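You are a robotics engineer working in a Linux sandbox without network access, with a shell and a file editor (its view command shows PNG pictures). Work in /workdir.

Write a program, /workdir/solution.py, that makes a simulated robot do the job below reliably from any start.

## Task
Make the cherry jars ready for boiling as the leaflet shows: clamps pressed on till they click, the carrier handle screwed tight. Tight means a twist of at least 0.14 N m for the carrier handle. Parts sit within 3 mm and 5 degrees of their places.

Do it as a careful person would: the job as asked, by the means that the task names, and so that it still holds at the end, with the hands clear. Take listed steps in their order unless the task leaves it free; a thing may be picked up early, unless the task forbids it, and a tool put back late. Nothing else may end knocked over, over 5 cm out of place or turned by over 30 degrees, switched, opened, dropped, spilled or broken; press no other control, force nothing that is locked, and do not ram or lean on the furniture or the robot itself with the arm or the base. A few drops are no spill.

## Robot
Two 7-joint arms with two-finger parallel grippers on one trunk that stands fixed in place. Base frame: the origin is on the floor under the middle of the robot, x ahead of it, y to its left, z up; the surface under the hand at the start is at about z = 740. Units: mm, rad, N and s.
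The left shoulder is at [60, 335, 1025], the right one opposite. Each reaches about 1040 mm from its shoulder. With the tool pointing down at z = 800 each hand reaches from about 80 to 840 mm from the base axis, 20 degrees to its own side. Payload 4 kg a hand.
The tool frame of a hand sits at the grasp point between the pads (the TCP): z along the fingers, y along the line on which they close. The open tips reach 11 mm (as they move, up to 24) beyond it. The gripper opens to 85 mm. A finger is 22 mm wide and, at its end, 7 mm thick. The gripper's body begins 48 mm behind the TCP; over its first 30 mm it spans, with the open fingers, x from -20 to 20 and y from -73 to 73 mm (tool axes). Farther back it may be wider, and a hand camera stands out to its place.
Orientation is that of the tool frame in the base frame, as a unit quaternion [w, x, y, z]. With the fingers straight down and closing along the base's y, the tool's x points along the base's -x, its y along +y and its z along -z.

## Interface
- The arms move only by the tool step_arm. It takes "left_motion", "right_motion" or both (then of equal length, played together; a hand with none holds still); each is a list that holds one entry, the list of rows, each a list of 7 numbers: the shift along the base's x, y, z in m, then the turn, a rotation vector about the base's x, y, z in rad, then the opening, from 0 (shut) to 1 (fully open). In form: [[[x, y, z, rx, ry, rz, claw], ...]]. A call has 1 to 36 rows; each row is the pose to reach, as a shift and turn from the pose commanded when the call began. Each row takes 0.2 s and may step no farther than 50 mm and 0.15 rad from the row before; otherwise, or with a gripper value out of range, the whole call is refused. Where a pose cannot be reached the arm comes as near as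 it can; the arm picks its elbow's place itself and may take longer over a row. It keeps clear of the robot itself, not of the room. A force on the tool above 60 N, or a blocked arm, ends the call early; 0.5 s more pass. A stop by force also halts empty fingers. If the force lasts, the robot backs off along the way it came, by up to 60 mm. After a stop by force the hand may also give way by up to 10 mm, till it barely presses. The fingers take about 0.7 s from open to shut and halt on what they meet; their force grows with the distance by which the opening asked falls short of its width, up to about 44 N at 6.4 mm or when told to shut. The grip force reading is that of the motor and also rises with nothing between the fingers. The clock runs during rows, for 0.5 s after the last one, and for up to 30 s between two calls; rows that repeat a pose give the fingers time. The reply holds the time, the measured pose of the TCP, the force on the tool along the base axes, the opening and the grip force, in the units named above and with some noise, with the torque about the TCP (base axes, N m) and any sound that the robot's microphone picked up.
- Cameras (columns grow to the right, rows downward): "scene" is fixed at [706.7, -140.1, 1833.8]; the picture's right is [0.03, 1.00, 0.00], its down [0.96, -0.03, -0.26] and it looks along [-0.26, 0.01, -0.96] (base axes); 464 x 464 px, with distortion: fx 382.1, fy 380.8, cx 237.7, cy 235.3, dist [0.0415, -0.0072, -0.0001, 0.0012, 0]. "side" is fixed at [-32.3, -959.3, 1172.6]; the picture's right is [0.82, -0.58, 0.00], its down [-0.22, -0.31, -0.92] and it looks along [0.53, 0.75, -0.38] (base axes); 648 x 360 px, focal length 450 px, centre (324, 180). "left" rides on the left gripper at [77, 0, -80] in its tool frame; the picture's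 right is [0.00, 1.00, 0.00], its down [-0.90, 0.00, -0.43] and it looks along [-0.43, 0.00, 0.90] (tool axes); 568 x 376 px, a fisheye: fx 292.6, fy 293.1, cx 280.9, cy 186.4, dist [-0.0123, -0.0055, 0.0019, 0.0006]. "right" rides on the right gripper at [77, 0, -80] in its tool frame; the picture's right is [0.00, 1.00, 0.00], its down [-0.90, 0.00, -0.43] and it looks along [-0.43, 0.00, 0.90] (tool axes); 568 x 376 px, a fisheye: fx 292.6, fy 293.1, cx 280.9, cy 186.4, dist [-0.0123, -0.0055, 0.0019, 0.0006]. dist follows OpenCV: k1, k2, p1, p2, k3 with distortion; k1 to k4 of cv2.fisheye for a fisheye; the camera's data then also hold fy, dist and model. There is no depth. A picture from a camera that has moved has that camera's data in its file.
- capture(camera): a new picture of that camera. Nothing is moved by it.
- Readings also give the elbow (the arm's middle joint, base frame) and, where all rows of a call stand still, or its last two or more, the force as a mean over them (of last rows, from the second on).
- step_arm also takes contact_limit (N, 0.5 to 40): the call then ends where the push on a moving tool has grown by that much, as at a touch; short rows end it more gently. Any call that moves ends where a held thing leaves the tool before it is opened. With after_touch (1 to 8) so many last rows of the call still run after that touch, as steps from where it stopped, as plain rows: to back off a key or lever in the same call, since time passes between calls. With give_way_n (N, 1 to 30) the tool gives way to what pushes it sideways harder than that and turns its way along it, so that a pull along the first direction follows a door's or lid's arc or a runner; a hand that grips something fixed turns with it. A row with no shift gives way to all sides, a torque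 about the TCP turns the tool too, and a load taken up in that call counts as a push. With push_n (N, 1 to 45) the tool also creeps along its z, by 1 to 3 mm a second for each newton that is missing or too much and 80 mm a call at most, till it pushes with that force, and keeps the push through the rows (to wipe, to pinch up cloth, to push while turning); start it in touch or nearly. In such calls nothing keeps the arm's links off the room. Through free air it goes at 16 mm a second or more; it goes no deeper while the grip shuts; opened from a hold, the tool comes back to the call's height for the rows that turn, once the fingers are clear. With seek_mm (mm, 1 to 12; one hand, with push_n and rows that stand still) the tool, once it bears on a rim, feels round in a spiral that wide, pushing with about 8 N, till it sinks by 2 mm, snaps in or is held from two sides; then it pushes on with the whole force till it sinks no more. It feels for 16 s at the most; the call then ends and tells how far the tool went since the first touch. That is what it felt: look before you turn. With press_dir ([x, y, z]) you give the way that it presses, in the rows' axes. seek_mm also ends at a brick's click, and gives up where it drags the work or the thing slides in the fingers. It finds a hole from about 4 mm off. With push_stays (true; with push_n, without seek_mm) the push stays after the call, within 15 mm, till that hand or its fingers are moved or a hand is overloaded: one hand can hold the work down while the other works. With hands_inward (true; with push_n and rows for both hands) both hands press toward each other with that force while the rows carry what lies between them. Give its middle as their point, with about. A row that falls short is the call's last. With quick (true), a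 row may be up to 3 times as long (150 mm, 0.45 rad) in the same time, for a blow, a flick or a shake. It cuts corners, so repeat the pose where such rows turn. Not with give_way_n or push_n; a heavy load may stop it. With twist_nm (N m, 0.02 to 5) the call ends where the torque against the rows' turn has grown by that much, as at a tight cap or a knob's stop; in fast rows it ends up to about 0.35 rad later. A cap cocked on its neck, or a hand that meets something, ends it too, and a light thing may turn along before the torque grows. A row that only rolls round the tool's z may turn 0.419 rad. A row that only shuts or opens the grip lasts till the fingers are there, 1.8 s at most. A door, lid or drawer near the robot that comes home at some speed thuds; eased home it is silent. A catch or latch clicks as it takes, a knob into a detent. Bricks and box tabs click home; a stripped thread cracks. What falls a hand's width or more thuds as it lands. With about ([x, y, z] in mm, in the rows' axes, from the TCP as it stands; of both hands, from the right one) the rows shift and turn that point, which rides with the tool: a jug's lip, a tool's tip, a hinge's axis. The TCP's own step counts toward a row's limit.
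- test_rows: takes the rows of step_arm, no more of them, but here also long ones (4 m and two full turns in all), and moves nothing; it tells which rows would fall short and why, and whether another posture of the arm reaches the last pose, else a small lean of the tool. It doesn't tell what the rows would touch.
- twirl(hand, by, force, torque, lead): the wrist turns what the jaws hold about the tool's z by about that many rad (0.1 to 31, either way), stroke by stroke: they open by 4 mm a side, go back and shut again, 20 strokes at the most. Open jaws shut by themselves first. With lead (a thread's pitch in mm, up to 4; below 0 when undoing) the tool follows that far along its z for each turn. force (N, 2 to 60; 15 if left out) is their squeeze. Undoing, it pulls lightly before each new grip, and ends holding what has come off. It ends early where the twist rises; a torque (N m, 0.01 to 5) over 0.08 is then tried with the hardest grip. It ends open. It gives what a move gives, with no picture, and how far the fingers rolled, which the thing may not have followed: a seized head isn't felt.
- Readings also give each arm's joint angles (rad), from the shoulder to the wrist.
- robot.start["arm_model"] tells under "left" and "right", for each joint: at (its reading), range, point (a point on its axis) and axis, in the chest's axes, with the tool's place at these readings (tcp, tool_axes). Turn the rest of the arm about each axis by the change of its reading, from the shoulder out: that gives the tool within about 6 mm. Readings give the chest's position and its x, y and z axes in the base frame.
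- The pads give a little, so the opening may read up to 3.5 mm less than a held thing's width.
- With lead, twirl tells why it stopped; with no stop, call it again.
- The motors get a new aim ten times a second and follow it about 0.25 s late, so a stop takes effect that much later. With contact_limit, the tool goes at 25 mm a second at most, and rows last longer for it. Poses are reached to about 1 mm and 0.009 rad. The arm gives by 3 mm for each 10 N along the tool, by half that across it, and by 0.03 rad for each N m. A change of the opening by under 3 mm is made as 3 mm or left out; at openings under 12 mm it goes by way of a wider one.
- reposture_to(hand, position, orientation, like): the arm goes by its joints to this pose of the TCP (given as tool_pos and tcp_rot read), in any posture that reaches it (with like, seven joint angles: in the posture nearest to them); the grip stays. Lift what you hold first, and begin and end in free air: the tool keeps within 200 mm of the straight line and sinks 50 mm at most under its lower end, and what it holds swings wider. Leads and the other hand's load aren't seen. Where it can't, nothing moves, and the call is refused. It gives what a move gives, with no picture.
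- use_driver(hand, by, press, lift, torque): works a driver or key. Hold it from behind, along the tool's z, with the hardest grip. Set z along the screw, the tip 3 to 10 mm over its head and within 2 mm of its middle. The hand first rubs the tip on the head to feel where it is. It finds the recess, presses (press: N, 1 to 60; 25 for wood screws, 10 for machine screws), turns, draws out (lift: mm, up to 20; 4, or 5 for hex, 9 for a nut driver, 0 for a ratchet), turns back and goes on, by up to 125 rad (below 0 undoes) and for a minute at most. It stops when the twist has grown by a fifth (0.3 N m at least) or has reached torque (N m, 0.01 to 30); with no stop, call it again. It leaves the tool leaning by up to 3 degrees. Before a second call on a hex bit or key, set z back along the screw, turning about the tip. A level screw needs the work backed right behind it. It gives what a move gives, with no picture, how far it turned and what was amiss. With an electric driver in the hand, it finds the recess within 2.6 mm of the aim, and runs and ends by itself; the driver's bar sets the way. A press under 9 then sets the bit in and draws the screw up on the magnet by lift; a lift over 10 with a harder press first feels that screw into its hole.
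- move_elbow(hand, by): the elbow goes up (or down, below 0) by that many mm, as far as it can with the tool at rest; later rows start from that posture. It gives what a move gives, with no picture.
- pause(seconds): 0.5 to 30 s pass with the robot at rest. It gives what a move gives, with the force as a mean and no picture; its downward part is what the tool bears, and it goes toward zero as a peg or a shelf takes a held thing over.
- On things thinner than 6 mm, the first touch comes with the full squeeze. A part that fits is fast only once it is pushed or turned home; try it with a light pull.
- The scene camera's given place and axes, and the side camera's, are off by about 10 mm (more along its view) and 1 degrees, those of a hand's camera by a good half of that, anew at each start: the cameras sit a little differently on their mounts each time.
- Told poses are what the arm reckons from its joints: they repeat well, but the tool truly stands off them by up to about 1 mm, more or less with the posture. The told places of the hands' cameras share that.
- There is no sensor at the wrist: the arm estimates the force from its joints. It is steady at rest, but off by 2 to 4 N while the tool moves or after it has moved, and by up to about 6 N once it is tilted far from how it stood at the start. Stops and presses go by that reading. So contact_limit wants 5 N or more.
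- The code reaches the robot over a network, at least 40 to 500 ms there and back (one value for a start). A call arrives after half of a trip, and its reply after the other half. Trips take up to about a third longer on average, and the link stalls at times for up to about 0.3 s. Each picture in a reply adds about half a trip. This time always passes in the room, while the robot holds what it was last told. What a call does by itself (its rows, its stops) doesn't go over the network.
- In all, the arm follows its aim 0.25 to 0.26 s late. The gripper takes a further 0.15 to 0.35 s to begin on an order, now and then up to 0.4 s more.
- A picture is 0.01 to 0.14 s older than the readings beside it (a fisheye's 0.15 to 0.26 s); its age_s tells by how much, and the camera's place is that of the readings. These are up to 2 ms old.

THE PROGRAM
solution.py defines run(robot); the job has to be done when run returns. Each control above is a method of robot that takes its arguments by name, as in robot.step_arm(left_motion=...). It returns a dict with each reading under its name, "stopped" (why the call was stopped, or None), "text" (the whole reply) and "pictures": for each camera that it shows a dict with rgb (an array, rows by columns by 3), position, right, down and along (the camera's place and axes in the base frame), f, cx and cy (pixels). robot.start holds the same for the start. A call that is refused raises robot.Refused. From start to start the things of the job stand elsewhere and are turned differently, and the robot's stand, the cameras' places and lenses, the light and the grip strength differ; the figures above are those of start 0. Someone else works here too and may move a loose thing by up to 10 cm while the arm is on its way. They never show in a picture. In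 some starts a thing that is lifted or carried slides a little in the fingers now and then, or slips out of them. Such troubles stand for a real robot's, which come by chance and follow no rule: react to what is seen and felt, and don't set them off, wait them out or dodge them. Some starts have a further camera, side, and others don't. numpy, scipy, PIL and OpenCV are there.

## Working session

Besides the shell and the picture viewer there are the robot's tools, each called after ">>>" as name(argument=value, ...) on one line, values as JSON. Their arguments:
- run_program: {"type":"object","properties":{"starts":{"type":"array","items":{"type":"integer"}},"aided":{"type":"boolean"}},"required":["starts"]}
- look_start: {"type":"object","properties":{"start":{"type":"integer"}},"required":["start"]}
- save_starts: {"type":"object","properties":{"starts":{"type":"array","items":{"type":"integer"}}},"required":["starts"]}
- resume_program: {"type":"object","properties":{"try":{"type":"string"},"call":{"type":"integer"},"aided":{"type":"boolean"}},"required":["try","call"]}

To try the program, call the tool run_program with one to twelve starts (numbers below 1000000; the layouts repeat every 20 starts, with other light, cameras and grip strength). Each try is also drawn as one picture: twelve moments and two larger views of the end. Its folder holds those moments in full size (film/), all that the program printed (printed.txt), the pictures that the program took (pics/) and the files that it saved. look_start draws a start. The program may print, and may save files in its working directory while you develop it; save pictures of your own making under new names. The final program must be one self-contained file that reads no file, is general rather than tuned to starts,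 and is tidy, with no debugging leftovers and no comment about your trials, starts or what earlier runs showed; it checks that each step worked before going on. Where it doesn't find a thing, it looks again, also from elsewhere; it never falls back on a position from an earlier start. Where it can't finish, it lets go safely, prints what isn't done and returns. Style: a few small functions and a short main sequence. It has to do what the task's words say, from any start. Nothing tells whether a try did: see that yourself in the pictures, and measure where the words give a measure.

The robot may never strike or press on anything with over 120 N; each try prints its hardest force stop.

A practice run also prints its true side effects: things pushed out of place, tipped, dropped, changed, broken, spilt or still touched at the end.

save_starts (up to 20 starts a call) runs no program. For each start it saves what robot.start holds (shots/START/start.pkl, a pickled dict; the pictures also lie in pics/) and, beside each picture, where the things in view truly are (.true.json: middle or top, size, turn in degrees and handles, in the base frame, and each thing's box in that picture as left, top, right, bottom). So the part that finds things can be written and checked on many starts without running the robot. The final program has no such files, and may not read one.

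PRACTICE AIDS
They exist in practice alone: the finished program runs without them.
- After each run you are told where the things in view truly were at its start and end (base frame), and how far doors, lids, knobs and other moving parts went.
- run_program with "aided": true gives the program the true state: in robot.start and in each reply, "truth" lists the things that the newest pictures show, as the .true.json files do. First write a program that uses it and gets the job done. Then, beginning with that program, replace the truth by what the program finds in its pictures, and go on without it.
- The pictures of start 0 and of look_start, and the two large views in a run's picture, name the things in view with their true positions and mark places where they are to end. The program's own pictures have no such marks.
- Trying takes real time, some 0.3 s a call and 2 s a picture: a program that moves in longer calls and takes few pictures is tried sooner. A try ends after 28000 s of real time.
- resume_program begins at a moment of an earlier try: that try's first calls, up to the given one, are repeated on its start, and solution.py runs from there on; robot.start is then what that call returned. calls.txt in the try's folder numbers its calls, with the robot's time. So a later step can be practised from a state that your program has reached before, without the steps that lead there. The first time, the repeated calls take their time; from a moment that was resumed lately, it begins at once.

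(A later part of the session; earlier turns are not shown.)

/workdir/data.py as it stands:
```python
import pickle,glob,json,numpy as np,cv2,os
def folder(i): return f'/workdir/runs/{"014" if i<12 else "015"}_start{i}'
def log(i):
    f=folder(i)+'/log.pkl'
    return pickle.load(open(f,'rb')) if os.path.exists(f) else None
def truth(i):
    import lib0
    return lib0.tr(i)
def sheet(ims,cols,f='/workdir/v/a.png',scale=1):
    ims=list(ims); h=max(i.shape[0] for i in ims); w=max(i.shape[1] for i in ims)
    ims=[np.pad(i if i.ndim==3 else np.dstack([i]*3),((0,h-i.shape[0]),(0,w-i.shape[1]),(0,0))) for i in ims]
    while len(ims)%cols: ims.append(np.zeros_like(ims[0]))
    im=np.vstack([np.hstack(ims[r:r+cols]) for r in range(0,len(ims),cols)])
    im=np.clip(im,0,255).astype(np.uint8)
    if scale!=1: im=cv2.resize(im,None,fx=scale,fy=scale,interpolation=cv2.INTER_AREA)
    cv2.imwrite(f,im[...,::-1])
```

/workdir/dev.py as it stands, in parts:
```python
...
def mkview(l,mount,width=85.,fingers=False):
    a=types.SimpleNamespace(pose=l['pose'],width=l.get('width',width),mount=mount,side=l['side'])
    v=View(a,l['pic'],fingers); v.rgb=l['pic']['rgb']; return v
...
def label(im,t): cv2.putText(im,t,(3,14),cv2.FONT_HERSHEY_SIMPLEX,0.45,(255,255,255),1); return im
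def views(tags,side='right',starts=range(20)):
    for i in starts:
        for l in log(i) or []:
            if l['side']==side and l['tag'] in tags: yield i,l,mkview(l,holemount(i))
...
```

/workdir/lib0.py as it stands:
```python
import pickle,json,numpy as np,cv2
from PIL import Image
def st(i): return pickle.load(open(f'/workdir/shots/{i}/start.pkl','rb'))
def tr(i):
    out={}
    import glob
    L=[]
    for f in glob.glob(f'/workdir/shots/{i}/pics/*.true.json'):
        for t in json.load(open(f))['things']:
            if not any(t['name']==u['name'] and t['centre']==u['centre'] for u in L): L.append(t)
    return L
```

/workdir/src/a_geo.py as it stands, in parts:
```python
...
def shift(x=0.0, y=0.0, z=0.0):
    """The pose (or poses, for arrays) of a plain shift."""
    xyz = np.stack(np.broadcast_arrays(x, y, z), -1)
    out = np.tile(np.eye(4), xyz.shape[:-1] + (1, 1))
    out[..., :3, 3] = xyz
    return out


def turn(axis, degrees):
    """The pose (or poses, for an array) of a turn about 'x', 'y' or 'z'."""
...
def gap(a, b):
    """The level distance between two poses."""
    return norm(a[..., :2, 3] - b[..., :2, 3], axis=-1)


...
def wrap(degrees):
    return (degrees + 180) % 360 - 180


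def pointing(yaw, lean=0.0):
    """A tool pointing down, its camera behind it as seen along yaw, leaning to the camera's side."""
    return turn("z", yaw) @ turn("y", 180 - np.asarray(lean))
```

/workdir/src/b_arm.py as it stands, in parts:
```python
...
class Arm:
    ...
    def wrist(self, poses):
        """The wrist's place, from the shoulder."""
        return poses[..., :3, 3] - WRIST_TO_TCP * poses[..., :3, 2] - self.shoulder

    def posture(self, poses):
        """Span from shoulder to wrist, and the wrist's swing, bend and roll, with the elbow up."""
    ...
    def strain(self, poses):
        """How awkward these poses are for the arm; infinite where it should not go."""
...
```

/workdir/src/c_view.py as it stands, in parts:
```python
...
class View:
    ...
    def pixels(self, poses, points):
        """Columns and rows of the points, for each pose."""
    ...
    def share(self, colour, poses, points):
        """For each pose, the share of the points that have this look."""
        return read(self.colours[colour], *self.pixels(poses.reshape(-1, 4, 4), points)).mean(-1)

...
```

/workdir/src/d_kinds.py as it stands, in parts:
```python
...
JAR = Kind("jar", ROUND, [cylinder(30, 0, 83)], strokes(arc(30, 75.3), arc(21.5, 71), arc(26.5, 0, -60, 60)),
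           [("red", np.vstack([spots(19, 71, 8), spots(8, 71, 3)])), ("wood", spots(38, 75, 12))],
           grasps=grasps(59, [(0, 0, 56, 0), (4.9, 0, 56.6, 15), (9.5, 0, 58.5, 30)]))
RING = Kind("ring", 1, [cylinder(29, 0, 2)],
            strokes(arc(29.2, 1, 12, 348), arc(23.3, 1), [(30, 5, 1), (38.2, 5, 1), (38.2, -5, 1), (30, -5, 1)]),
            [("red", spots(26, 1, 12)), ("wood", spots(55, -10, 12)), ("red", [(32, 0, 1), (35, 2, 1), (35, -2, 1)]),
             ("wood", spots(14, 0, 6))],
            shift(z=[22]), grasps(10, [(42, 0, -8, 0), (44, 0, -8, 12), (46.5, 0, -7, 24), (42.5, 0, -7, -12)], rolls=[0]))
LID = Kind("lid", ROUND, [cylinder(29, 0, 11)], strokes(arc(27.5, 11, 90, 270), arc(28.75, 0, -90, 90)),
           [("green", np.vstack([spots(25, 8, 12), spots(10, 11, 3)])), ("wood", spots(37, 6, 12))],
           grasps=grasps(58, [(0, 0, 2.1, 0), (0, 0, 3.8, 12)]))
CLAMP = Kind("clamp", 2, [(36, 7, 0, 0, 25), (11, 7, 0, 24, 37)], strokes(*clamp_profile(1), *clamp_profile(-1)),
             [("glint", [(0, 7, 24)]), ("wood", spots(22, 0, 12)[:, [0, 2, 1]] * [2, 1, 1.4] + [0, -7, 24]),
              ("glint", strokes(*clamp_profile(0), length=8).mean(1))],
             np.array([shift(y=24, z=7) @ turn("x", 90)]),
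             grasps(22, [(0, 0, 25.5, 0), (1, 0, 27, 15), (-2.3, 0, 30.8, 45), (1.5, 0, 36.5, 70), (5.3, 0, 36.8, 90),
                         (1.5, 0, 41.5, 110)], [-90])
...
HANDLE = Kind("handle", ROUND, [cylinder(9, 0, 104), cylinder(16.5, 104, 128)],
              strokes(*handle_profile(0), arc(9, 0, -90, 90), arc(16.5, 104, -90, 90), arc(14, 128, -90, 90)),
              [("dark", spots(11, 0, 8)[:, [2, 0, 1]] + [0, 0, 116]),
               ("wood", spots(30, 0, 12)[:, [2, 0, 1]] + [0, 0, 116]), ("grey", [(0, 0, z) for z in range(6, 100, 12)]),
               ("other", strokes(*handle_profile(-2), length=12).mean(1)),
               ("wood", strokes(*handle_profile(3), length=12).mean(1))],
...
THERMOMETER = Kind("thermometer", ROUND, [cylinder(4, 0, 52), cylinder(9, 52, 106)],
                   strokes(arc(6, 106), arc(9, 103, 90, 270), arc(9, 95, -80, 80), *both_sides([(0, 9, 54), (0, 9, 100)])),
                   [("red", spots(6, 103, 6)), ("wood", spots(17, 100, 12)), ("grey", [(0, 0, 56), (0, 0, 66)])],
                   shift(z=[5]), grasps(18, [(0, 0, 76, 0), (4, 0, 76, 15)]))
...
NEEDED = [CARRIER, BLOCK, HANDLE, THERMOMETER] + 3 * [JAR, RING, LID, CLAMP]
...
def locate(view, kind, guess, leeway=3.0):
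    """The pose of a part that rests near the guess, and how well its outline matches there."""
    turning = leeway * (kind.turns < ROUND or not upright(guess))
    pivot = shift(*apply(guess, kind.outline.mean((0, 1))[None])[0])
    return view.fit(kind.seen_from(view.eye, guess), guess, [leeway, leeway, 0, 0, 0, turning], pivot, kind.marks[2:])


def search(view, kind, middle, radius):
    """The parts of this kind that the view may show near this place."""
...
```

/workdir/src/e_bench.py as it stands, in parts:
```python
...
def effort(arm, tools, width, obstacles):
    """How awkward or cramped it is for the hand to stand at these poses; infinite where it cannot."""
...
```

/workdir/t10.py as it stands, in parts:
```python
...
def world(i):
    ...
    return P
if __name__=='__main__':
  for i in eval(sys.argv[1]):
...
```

```bash
cd /workdir; grep -v "^ *File\|^    [a-z^]" runs/016_start20/dbg.txt | sed -n 18,200p | cut -c1-150; for s in 22 33 28; do echo; grep -v "^ *File\|^    [a-z^]" runs/016_start$s/dbg.txt | tail -9 | cut -c1-150; done
```

```text
  41    clamp (268.9 -143.2 747.0 y-115 t90) 0.59
  41    jar (662.5 115.9 740.0 y0 t0) 0.39
  41 calibrate
  45   v11 look carrier (453.0 -205.7 740.0 y21 t0) m0.81 d [ 1.  -0.7  0. ] [0. 0. 0.]
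  50   v12 look carrier (452.4 -204.6 740.0 y21 t0) m0.86 d [-0.6  1.2  0. ] [0. 0. 0.]
  55   v13 look carrier (453.5 -204.3 740.0 y21 t0) m0.84 d [1.1 0.2 0. ] [0. 0. 0.]
  58   v14 look carrier (453.6 -204.8 740.0 y21 t0) m0.81 d [ 0.1 -0.5  0. ] [ 0.  0. -0.]
  58 fit jar seat(429.9 -145.1 750.0 y21 t0)
  58 take right jar(535.5 22.8 740.0 y102 t0)  
  62   v15 look jar (530.9 22.7 740.0 y102 t0) m0.60 d [-4.6 -0.1  0. ] [ 0.  0. -0.]
  65   v16 look jar (531.3 22.9 740.0 y102 t0) m0.40 d [0.5 0.2 0. ] [ 0.  0. -0.]
  68   -> True (530.8 22.8 815.2 y-78 t0) w58.7
  68 set_down right jar(531.3 22.9 740.0 y102 t0)  seat(429.9 -145.1 750.0 y111 t0)
  70   v17 look carrier (453.3 -205.1 740.0 y21 t0) m0.57 d [ 0.2 -0.3  0. ] [ 0.  0. -0.]
  70   v17 set_down jar (430.9 -148.8 787.2 y113 t2) m0.27 d [ 0.8 -0.1  0.9] [ 0.2  2.  -1.1]
  75    ! right (429.8 -144.9 825.7 y-70 t2) w58.7 [-1.  1. -2.] stopped in row 11 (right hand): the force on the tool changed by as mu
  75   -> None (429.8 -144.9 825.7 y-70 t2) w58.7
  77   v18 look carrier (452.9 -205.1 740.0 y21 t0) m0.57 d [-0.4  0.1  0. ] [0. 0. 0.]
  77   v18 fit jar (429.9 -144.9 750.0 y21 t0) m0.58 d [0.2 0.5 0. ] [0. 0. 0.]
  77 fit jar seat(412.8 -254.9 750.0 y21 t0)
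  77 take right jar(652.7 -104.3 740.0 y90 t0)  
  80   v19 look jar (653.5 -104.3 740.0 y90 t0) m0.58 d [0.9 0.1 0. ] [0. 0. 0.]
  83   v20 look jar (653.7 -104.2 740.0 y90 t0) m0.38 d [0.2 0.1 0. ] [0. 0. 0.]
  86   -> True (653.3 -103.8 815.4 y-90 t0) w58.7
  86 set_down right jar(653.7 -104.2 740.0 y90 t0)  seat(412.8 -254.9 750.0 y81 t0)
  89   v21 look carrier (453.2 -204.9 740.0 y21 t0) m0.42 d [0.3 0.2 0. ] [0. 0. 0.]
  89   v21 set_down jar (413.0 -259.4 788.6 y82 t2) m0.28 d [ 1.  -0.1 -0.4] [ 0.3  2.4 -0.5]
  93    ! right (413.2 -254.1 826.1 y-99 t2) w58.7 [-2.  0. -2.] stopped in row 11 (right hand): the force on the tool changed by as mu
  93   -> None (413.2 -254.1 826.1 y-99 t2) w58.7
  96   v22 look carrier (453.0 -205.2 740.0 y21 t0) m0.74 d [-0.1 -0.3  0. ] [ 0.   0.  -0.2]
  96   v22 fit jar (413.4 -254.2 750.0 y21 t0) m0.51 d [0.6 0.8 0. ] [ 0.  0. -0.]
  96 fit jar seat(516.2 -215.1 750.0 y21 t0)
  96 take right jar(662.5 115.9 740.0 y30 t0)  
 101   v23 look jar (664.0 116.2 740.0 y30 t0) m0.60 d [1.5 0.3 0. ] [0. 0. 0.]
 104   v24 look jar (663.5 116.2 740.0 y30 t0) m0.57 d [-0.5 -0.   0. ] [0. 0. 0.]
 107   -> True (663.9 116.4 815.1 y30 t15) w58.7
 107 set_down right jar(663.5 116.2 740.0 y30 t0)  seat(516.2 -215.1 750.0 y66 t0)
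 111   v25 look carrier (452.8 -204.3 740.0 y21 t0) m0.57 d [-0.2  0.9  0. ] [ 0.   0.  -0.2]
 111   v25 set_down jar (515.7 -214.8 788.0 y65 t0) m0.43 d [-0.4 -0.2 -0.2] [-0.2  0.1  0.8]
 115   -> None (516.8 -214.0 825.3 y67 t15) w58.7
 118   v26 look carrier (452.9 -204.4 740.0 y21 t0) m0.68 d [ 0.1 -0.   0. ] [0.  0.  0.3]
 118   v26 fit jar (516.7 -213.9 750.0 y21 t0) m0.47 d [0.6 0.3 0. ] [ 0.  0. -0.]
 118 fit ring seat(429.9 -144.2 826.0 y111 t0)
 118 take right ring(313.4 -449.4 762.0 y-166 t0)  
 121   v27 look ring (313.7 -449.8 762.0 y-165 t0) m0.68 d [ 0.3 -0.5  0. ] [0.  0.  0.8]
 121 draw_out ring(313.7 -449.8 762.0 y-165 t0) 
 128   -> False (296.7 -454.6 810.7 y15 t12) w0.0
 128 take right ring(300.2 -453.4 762.0 y-165 t0)  
 130   v28 look ring (300.5 -453.7 762.0 y-166 t0) m0.68 d [ 0.3 -0.3  0. ] [ 0.   0.  -0.4]
 133   v29 look ring (299.8 -453.2 762.0 y-165 t0) m0.42 d [-0.7  0.5  0. ] [0.  0.  0.4]
 135   -> True (264.3 -462.9 776.8 y14 t24) w9.7
 135 set_down right ring(299.8 -453.2 762.0 y-165 t0)  seat(429.9 -144.2 826.0 y111 t0)
 139   v30 look carrier (452.4 -204.8 740.0 y21 t0) m0.23 d [-0.5 -0.4  0. ] [0. 0. 0.]
 139   v30 set_down ring (430.5 -144.6 855.4 y112 t1) m0.57 d [ 0.   0.1 -1.7] [-0.3  0.5 -0.5]
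 142    ! right (416.4 -110.2 840.7 y-69 t24) w9.7 [-2. -0. -1.] stopped in row 6 (right hand): the force on the tool changed by as muc
 142   -> None (416.4 -110.2 840.7 y-69 t24) w9.7
 145   v31 look carrier (452.4 -205.0 740.0 y21 t0) m0.24 d [-0.  -0.2  0. ] [ 0.  0. -0.]
 145   v31 fit ring (429.8 -144.8 826.0 y111 t0) m0.75 d [ 0.3 -0.  -0. ] [ 0.   0.  -0.1]
 145 fit ring seat(413.0 -254.1 826.0 y-69 t0)
 145 take right ring(336.5 -536.2 762.0 y-163 t0)  
 149   v32 look ring (337.0 -536.4 762.0 y-165 t0) m0.73 d [ 0.4 -0.1  0. ] [ 0.   0.  -2.1]
 149 draw_out ring(337.0 -536.4 762.0 y-165 t0) 
 155   -> False (317.2 -541.1 811.5 y15 t6) w0.0
 155 take right ring(323.5 -540.0 762.0 y-165 t0)  
 157   v33 look ring (324.6 -539.8 762.0 y-165 t0) m0.72 d [1.1 0.2 0. ] [ 0.   0.  -0.2]
 160   v34 look ring (324.4 -539.6 762.0 y-165 t0) m0.61 d [-0.1  0.1  0. ] [0.  0.  0.3]
 162   -> True (286.9 -549.7 776.7 y14 t12) w9.9
 162 set_down right ring(324.4 -539.6 762.0 y-165 t0)  seat(413.0 -254.1 826.0 y-69 t0)
 166   v35 look carrier (454.1 -205.1 740.0 y21 t0) m0.34 d [ 1.6 -0.1  0. ] [0. 0. 0.]
 166   v35 set_down ring (412.1 -254.0 855.3 y-69 t1) m0.61 d [-0.2 -0.2 -1.6] [-0.   0.4 -0.4]
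 169    ! right (429.2 -291.1 840.9 y111 t12) w9.9 [-1.  0.  1.] stopped in row 7 (right hand): the force on the tool changed by as muc
 169   -> None (429.2 -291.1 840.9 y111 t12) w9.9
 172   v36 look carrier (453.4 -205.2 740.0 y21 t0) m0.37 d [-0.6 -0.1  0. ] [0. 0. 0.]
 172   v36 fit ring (414.8 -255.0 826.0 y-69 t0) m0.80 d [ 0.8 -0.7  0. ] [0. 0. 0.]
 172 fit ring seat(517.3 -214.6 826.0 y-69 t0)
 172 take right ring(359.7 -623.4 762.0 y-169 t0)  
 177   v37 look ring (360.7 -623.2 762.0 y-165 t0) m0.78 d [1.1 0.1 0. ] [0.  0.  3.6]
 177 draw_out ring(360.7 -623.2 762.0 y-165 t0) 
 183   -> False (338.7 -629.3 812.4 y15 t0) w0.0
 183 take right ring(347.2 -626.7 762.0 y-165 t0)  
 185   v38 look ring (347.8 -626.8 762.0 y-167 t0) m0.78 d [ 0.6 -0.   0. ] [ 0.   0.  -1.5]
 188   v39 look ring (348.2 -626.8 762.0 y-167 t0) m0.64 d [ 0.5 -0.   0. ] [ 0.   0.  -0.5]
 190   -> True (306.4 -636.2 777.9 y13 t0) w9.9
 190 set_down right ring(348.2 -626.8 762.0 y-167 t0)  seat(517.3 -214.6 826.0 y-69 t0)
 194   v40 look carrier (453.5 -204.7 740.0 y21 t0) m0.59 d [0.1 0.5 0. ] [ 0.   0.  -0.2]
 194   v40 set_down ring (517.7 -213.0 854.7 y-69 t0) m0.60 d [ 0.8  0.1 -1.3] [ 0.1 -0.   0.6]
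 198   -> None (533.1 -254.2 841.7 y112 t0) w9.9
 200   v41 look carrier (453.4 -204.3 740.0 y21 t0) m0.68 d [-0.1  0.4  0. ] [0.  0.  0.1]
 200   v41 fit ring (517.7 -214.1 826.0 y-68 t0) m0.79 d [ 0.5 -0.3 -0. ] [0.  0.  0.6]
 200 fit lid seat(430.4 -144.1 828.0 y21 t0)
 200 take right lid(392.7 57.0 740.0 y132 t0)  
 207   v42 look lid (394.2 57.2 740.0 y132 t0) m0.77 d [1.5 0.2 0. ] [0. 0. 0.]
 211   v43 look lid (394.2 56.3 740.0 y132 t0) m0.71 d [ 0.  -0.8  0. ] [0. 0. 0.]
 213   -> True (394.1 56.7 761.5 y-48 t0) w57.6
 213 set_down right lid(394.2 56.3 740.0 y132 t0)  seat(430.4 -144.1 828.0 y156 t0)
 216   v44 look carrier (453.0 -204.9 740.0 y21 t0) m0.69 d [-0.4 -0.6  0. ] [ 0.   0.  -0.2]
 216   v44 set_down lid (431.2 -144.5 854.1 y157 t1) m0.58 d [ 0.9 -0.1 -0. ] [ 0.4 -0.5 -0.2]
 219   -> None (429.4 -143.8 849.8 y-24 t0) w57.6
 222   v45 look carrier (452.7 -205.0 740.0 y21 t0) m0.74 d [-0.3 -0.1 -0. ] [0.  0.  0.2]
 222   v45 fit lid (429.5 -143.5 828.0 y21 t0) m0.74 d [-0.2  1.3  0. ] [ 0.  0. -0.]
 222 fit lid seat(413.2 -254.1 828.0 y21 t0)
 222 take right lid(634.3 11.8 740.0 y132 t0)  
 225   v46 look lid (630.3 7.8 740.0 y132 t0) m0.74 d [-4. -4.  0.] [0. 0. 0.]
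 228   v47 look lid (630.2 7.6 740.0 y132 t0) m0.73 d [-0.1 -0.3  0. ] [0. 0. 0.]
 231   -> True (630.3 7.3 761.2 y-48 t0) w57.2
 231 set_down right lid(630.2 7.6 740.0 y132 t0)  seat(413.2 -254.1 828.0 y-159 t0)
 235   v48 look carrier (453.5 -204.6 740.0 y21 t0) m0.71 d [0.8 0.4 0. ] [ 0.  0. -0.]
 235   v48 set_down lid (412.3 -254.1 854.3 y-157 t0) m0.66 d [-0.2 -0.  -0.2] [ 0.   0.1 -1.4]
 238   -> None (414.7 -253.4 849.7 y20 t0) w57.2
 241   v49 look carrier (452.8 -204.7 740.0 y21 t0) m0.76 d [-0.6 -0.   0. ] [0.  0.  0.1]
 241   v49 fit lid (413.1 -253.8 828.0 y21 t0) m0.77 d [-0.3  0.   0. ] [0. 0. 0.]
 241 fit lid seat(516.7 -214.2 828.0 y21 t0)
 241 take left lid(592.8 248.0 740.0 y60 t0)  
 249   v50 look lid (591.6 246.9 740.0 y60 t0) m0.73 d [-1.2 -1.1  0. ] [0. 0. 0.]
 252   v51 look lid (591.1 245.6 740.0 y60 t0) m0.66 d [-0.5 -1.3  0. ] [0. 0. 0.]
 254   -> True (591.6 246.7 761.8 y-120 t0) w56.8
 254 set_down left lid(591.1 245.6 740.0 y60 t0)  seat(544.9 -30.0 740.0 y30 t0)
 258   v52 set_down lid (543.5 -31.1 765.4 y30 t0) m0.65 d [ 1.8 -0.4 -0.2] [ 0.2 -0.5  0.3]
 261    ! left (547.2 -29.4 762.0 y-150 t1) w56.8 [-4. -1. -0.] stopped in row 6 (left hand): the force on the tool changed by as much
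 261   -> None (547.2 -29.4 762.0 y-150 t1) w56.8
 264 take right lid(544.9 -30.0 740.0 y165 t0)  
 273   v53 look lid (544.5 -30.2 740.0 y165 t0) m0.75 d [-0.3 -0.2  0. ] [0. 0. 0.]
 276   v54 look lid (544.8 -30.1 740.0 y165 t0) m0.73 d [0.3 0.  0. ] [0. 0. 0.]
 278   -> True (544.6 -29.9 761.3 y-15 t0) w57.6
 278 set_down right lid(544.8 -30.1 740.0 y165 t0)  seat(516.7 -214.2 828.0 y156 t0)
 282   v55 look carrier (453.4 -204.3 740.0 y21 t0) m0.53 d [0.5 0.3 0. ] [ 0.  0. -0.]
 282   v55 set_down lid (517.0 -214.7 854.1 y156 t1) m0.53 d [ 0.8 -0.1 -0.4] [ 0.5 -0.4  0.6]
 285   -> None (516.1 -213.5 849.7 y-23 t0) w57.6
 288   v56 look carrier (452.9 -204.4 740.0 y21 t0) m0.75 d [-0.5 -0.1  0. ] [ 0.  0. -0.]
 288   v56 fit lid (515.7 -213.3 828.0 y21 t0) m0.61 d [-1.   0.6 -0. ] [0. 0. 0.]
 288 fit clamp seat(430.0 -144.2 818.0 y21 t0)
 288 take left clamp(268.9 -143.2 747.0 y-115 t90)  
 299   v57 look clamp (269.6 -143.3 747.0 y-115 t90) m0.74 d [ 0.7 -0.3  0. ] [-0.  -0.   0.5]
 302   v58 look clamp (269.6 -144.2 747.0 y-115 t90) m0.62 d [ 0.  -0.8  0. ] [ 0.  0. -0.]
 304   -> True (236.2 -127.8 765.6 y-25 t0) w22.0
 304 set_down left clamp(269.6 -144.2 747.0 y-115 t90)  seat(346.4 -85.8 747.0 y150 t90)
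 309   v59 set_down clamp (346.6 -86.9 771.4 y150 t90) m0.48 d [ 0.2 -0.1  0.6] [ 0.4  0.6 -0.3]
 312   -> None (364.7 -54.1 765.9 y-121 t1) w22.0
 314 take right clamp(346.4 -85.8 747.0 y150 t90)  
 326   v60 look clamp (346.4 -84.3 747.0 y149 t90) m0.50 d [0.2 1.4 0. ] [ 0.   0.  -0.6]
 329   v61 look clamp (347.2 -84.5 747.0 y150 t90) m0.22 d [ 0.7 -0.2  0. ] [-0.  -0.   0.3]
 329   -> False (371.2 -43.2 765.5 y59 t45) w39.6
 329 take left clamp(261.1 -184.4 747.0 y79 t90)  
 333 Traceback (most recent call last):
         ~~~~^^^^^^^
           ~~~~~~~~~^^^^^^^^^^^^^^^^^^^^^^^^^
    ~~~~~~~^^^^^^^^^^^^^^^^^^^^^^^^^^^^^^^^^^^^^^^^^^^^^^^^^^^^^^^^
    ~~~~~~~~~~~~^^^^^^^^^^^^^^^^^^^^^^^^^^^^^^
    ~~~~~~~~~^^^^^^^^^^^^^^^^^^^^^^^^^^^^^^^^^^^^^^^^^^^^^^^^^^^^^^^^^^^^^^^^^^^^^^^^^^^^^^^^^^^^^^^^^^^
<run_path>.Setback: the right hand did not get there: out of reach

 333 cpu 24.247940765

 100   v19 look jar (635.9 -186.7 740.0 y-176 t0) m0.41 d [-0.2  0.8  0. ] [ 0.  0. -0.]
 104   v20 look jar (636.3 -186.9 740.0 y-176 t0) m0.30 d [ 0.4 -0.2  0. ] [ 0.  0. -0.]
 104 Traceback (most recent call last):
         ~~~~^^^^^^^
           ~~~~~~~~~^^^^^^^^^^^^^^^^^^^^^^^^^
    ~~~~~~~~~^^^^^^^^^^^^^^^^
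<run_path>.Lost: the jar is not where it was

 104 cpu 14.741918497

  65   v15 look jar (580.4 -24.0 740.0 y98 t0) m0.58 d [0.1 0.6 0. ] [0. 0. 0.]
  68   v16 look jar (580.8 -23.7 740.0 y98 t0) m0.38 d [0.4 0.3 0. ] [0. 0. 0.]
  68 Traceback (most recent call last):
         ~~~~^^^^^^^
           ~~~~~~~~~^^^^^^^^^^^^^^^^^^^^^^^^^
    ~~~~~~~~~^^^^^^^^^^^^^^^^
<run_path>.Lost: the jar is not where it was

  68 cpu 14.846184109

 137 Traceback (most recent call last):
         ~~~~^^^^^^^
    ~~~~~~~~~~~~~~~^^
    ~~~~~~~^^^^^^^^^^^^^^^^^^^^^^^^^^^^^^^^^^^^
    ~~~~~~~~~~^^^^^^^^^^^^^^^^^^^^^^^^^^^^^^^^^^^^^^^^^^^^^^^^^^^^^
    ~~~~~~~~~^^^^^^^^^^^^^^^^^^^^^^^^^^^^^^^^^^^^^^^^^^^^^^^^^^^^^^^^^^^^^^^^^^^^^^^^^^^^^^^^^^^^^^^^^^^
<run_path>.Setback: the right hand did not get there: out of reach

 137 cpu 35.648033677
```

```bash
cd /workdir; cat > show.py <<'E'
from dev import *
import sys
def load(run,n):
    l=pickle.load(open(f'/workdir/runs/{run}/v{n:03d}.pkl','rb')); l['pic']['rgb']=cv2.imdecode(l['pic']['rgb'],1)
    v=mkview(l,l['mount'],l['width']); v.l=l; v.n=n; return v
def fits(run):
    out=[]; f=open(f'/workdir/runs/{run}/fits.pkl','rb')
    try:
        while 1: out.append(pickle.load(f))
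    except EOFError: return out
def picture(run,n,F=None,sc=1.0):
    v=load(run,n); im=cv2.resize(v.rgb,None,fx=sc,fy=sc); t=f'{run[4:]} v{n}'
    for f in F or fits(run):
        if f['n']==n:
            u,w=v.pixels(f['pose'],f['outline'].mean(1)); t+=' %s %.2f'%(f['kind'],f['match'])
            for a,b in zip(u,w): cv2.circle(im,(int(round((a+.5)*sc-.5)),int(round((b+.5)*sc-.5))),0 if sc<1.3 else 1,(0,255,255),-1)
    return label(im,t)
if __name__=='__main__':
    ims=[]
    for a in sys.argv[1:]:
        run,ns=a.split(':'); run=run.replace('_','_start')
        ims+=[picture(run,int(n)) for n in ns.split(',')]
    sheet(ims,3)
E
cat > lg.sh <<'E'
#!/bin/bash
# lg.sh run_start from to
grep -v "^ *File\|^    [a-z^~ ]*[a-z^~].*[^0-9]$X" /dev/null; grep -E '^ *[0-9]+ |^<run|Error' /workdir/runs/${1/_/_start}/dbg.txt | awk -v a=${2:-0} -v b=${3:-99999} '($1+0>=a && $1+0<=b) || $1+0==0' | cut -c1-140
E
chmod +x lg.sh; python show.py 016_20:16,17,30,59,60,61 016_22:19,20 016_33:16; ./lg.sh 016_28 30 | grep -v " look carrier"
```

```text
   0 survey  
 130    lid (446.0 -301.1 740.0 y8 t0) 1.62
 130    lid (467.3 -140.2 740.0 y12 t0) 1.57
 130    lid (473.4 265.9 740.0 y0 t0) 1.51
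 130    carrier (724.2 -285.2 740.0 y8 t0) 1.51
 130    ring (613.1 -492.8 762.0 y174 t0) 1.24
 130    ring (603.4 -582.6 762.0 y173 t0) 1.12
 130    jar (525.3 -5.4 740.0 y8 t0) 1.07
 130    block (758.6 -576.8 740.0 y104 t0) 0.92
 130    ring (593.5 -672.6 762.0 y176 t0) 0.91
 130    clamp (567.0 -96.3 747.0 y-3 t90) 0.87
 130    clamp (470.8 -406.3 747.0 y-71 t90) 0.81
 130    clamp (709.1 147.7 747.0 y129 t90) 0.79
 130    jar (557.5 -197.1 740.0 y8 t0) 0.76
 130    jar (656.6 40.7 740.0 y0 t0) 0.63
 130    handle (467.5 -501.2 748.8 y107 t86) 0.49
 130    thermometer (768.2 -615.0 745.0 y0 t0) 0.16
 130 calibrate
 137 Traceback (most recent call last):
<run_path>.Setback: the right hand did not get there: out of reach
 137 cpu 35.648033677
```

View /workdir/v/a.png

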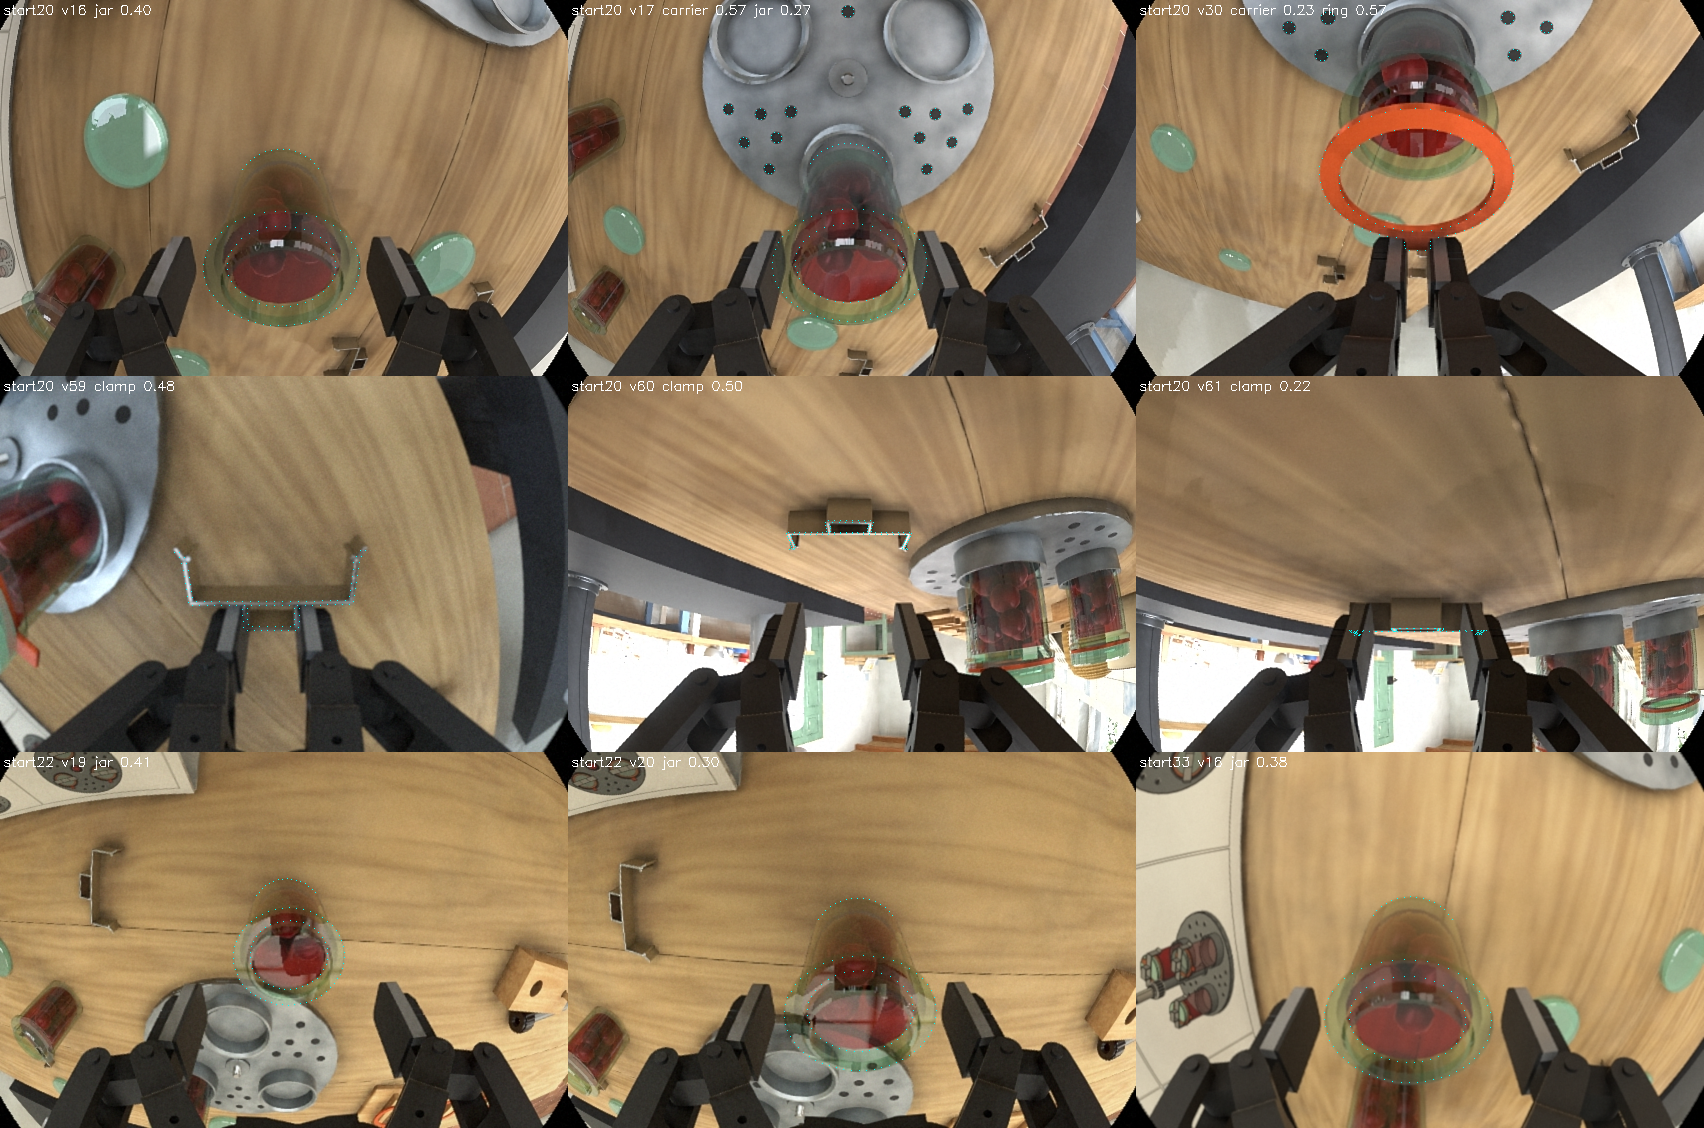

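```bash
cd /workdir; cat > t13.py <<'E'
from show import *
K={k.name:k for k in NEEDED}; R={}
rng=np.random.default_rng(0)
def test(v,k,p,m):
    R.setdefault(k.name,[[],[]]); sh=lambda q:float(v.share(k.marks[0][0],q,k.marks[0][1])[0])
    R[k.name][0].append((m,sh(p)))
    for d in (15,30,60,90):
        a=rng.uniform(0,6.3); q,mm=locate(v,k,shift(d*np.cos(a),d*np.sin(a))@p)
        if gap(q,p)>5: R[k.name][1].append((mm,sh(q)))
for run in ('016_start20','016_start22','016_start33'):
    for f in fits(run):
        if f['who']=='look': test(load(run,f['n']),K[f['kind']],f['pose'],f['match'])
N={'cherry jar':JAR,'glass lid':LID,'spring clamp':CLAMP,'rubber ring':RING,'carrier handle':HANDLE,'thermometer':THERMOMETER}
for i,l,v in views(N,starts=range(0,20)):
    k=N[l['tag']]; F=[f for f in search(v,k,l['pose'][:2,3],60)]
    if F:
        f=max(F,key=lambda f:f.score); test(v,k,*locate(v,k,f.pose))
    else: print('none',i,k.name)
for n,(a,b) in R.items():
    a,b=np.array(a),np.array(b)
    print(n,len(a),'true m',np.percentile(a[:,0],[0,5,50]).round(2),'core',np.percentile(a[:,1],[0,5,50]).round(2),'false m',np.percentile(b[:,0],[50,95,100]).round(2),'| m*(1+c)/2 true',np.percentile(a[:,0]*(1+a[:,1])/2,[0,5]).round(2),'false',np.percentile(b[:,0]*(1+b[:,1])/2,[95,100]).round(2))
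E
python t13.py; tail -3 runs/016_start28/calls.txt; ls runs/016_start28 | head -5;  ls runs/016_start28/film
```

```text
carrier 32 true m [0.23 0.3  0.74] core [0.25 0.36 0.75] false m [0.05 0.11 0.18] | m*(1+c)/2 true [0.15 0.2 ] false [0.08 0.18]
jar 35 true m [0.3  0.37 0.57] core [0.33 0.36 0.8 ] false m [0.07 0.26 0.36] | m*(1+c)/2 true [0.2  0.29] false [0.22 0.25]
ring 63 true m [0.16 0.61 0.75] core [0.35 0.83 1.  ] false m [0.06 0.3  0.72] | m*(1+c)/2 true [0.14 0.56] false [0.21 0.72]
lid 23 true m [0.66 0.67 0.73] core [0.85 0.99 1.  ] false m [0.09 0.23 0.33] | m*(1+c)/2 true [0.66 0.67] false [0.2  0.28]
clamp 26 true m [0.22 0.51 0.63] core [0.89 1.   1.  ] false m [0.08 0.3  0.35] | m*(1+c)/2 true [0.2  0.51] false [0.3  0.35]
thermometer 18 true m [0.48 0.49 0.54] core [1. 1. 1.] false m [0.12 0.28 0.43] | m*(1+c)/2 true [0.48 0.49] false [0.23 0.43]
handle 18 true m [0.24 0.32 0.59] core [0.6  0.62 0.86] false m [0.15 0.36 0.45] | m*(1+c)/2 true [0.24 0.26] false [0.27 0.42]
67 130.3 s capture
68 133.8 s move_elbow
69 136.7 s step_arm
calls.txt
dbg.txt
film
film.png
fits.pkl
00_0s.png
01_14s.png
02_29s.png
03_42s.png
04_53s.png
05_65s.png
06_72s.png
07_84s.png
08_96s.png
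09_113s.png
10_128s.png
11_137s.png
```

View /workdir/runs/016_start28/film.png

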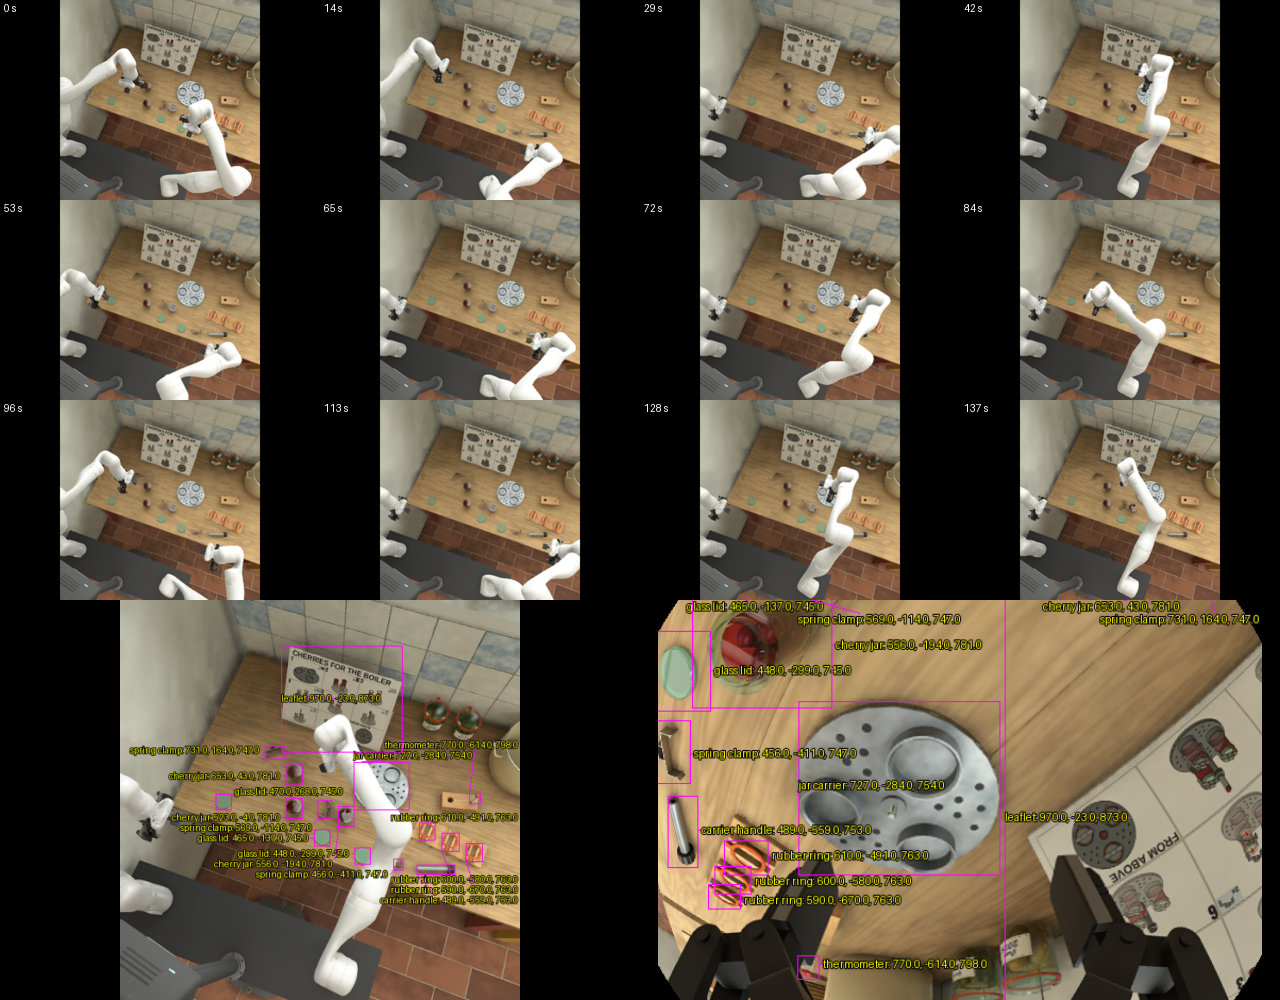

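```bash
cd /workdir; cat > t14.py <<'E'
from t10 import *
rb=types.SimpleNamespace(start=lib0.st(8)); arm=Arm(rb,'right'); P=world(8)
for yaw, offset in ((-40, (-10, 100, -150)), (-130, (60, 0, -210)), (-220, (-10, -100, -150)), (-310, (0, 0, -130))):
    yaws, leans = (a.ravel() for a in np.meshgrid(np.arange(0, 360, 10), np.arange(-20, 41, 10)))
    tools = shift(724,-285,740) @ pointing(yaws, leans) @ shift(*offset)
    cost = effort(arm, tools, 70, P) + abs(wrap(yaws - yaw)) / 30; i=cost.argmin()
    print(yaws[i],leans[i],cost[i].round(1),tools[i,:3,3].round(),np.round(arm.posture(tools[i])))
L=Arm(rb,'left'); p=shift(261.1,-184.4,747)@turn('z',79)@turn('x',90)
for g,w in CLAMP.grasps:
    t=(shift(z=50)@p@g)
    if np.isfinite(L.strain(t)) and t[2,2]<-.65: print(t[:3,3].round(),(L.wrist(t)+L.shoulder).round(),np.round(L.posture(t)))
E
python t14.py; python - <<'E'
import json,glob
f=sorted(glob.glob('/workdir/runs/016_start28/pics/*'))[-3:]; print(f)
E
cat runs/016_start28/calls.txt | head -3
```

```text
320 20 1.0 [ 756. -181.  884.] [671. -19.  66. 294.]
230 -20 0.7 [ 714. -297.  958.] [629.  18.  63. 241.]
140 -20 0.7 [ 742. -169.  878.] [660. -20.  64. 111.]
50 10 0.4 [ 709. -302.  868.] [633.   9.  62.  55.]
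[ 305. -193.  818.] [ 409. -213. 1109.] [655. -15.  80.  42.]
[ 305. -193.  818.] [ 409. -213. 1109.] [655. -15.  80. 222.]
[ 297. -191.  816.] [ 297. -191. 1126.] [586.   0.  56.  55.]
[ 297. -191.  816.] [ 297. -191. 1126.] [586.   0.  56. 235.]
[ 291. -190.  816.] [ 291. -190. 1126.] [582.   0.  55. 325.]
[ 291. -190.  816.] [ 291. -190. 1126.] [582.   0.  55. 145.]
[ 292. -183.  818.] [ 312.  -78. 1109.] [492. -28.  30. 295.]
[ 292. -183.  818.] [ 312.  -78. 1109.] [492. -28.  30. 115.]
['/workdir/runs/016_start28/pics/082_right.png', '/workdir/runs/016_start28/pics/086_right.json', '/workdir/runs/016_start28/pics/086_right.png']
1 2.0 s move_elbow
2 5.9 s step_arm
3 9.7 s step_arm
```

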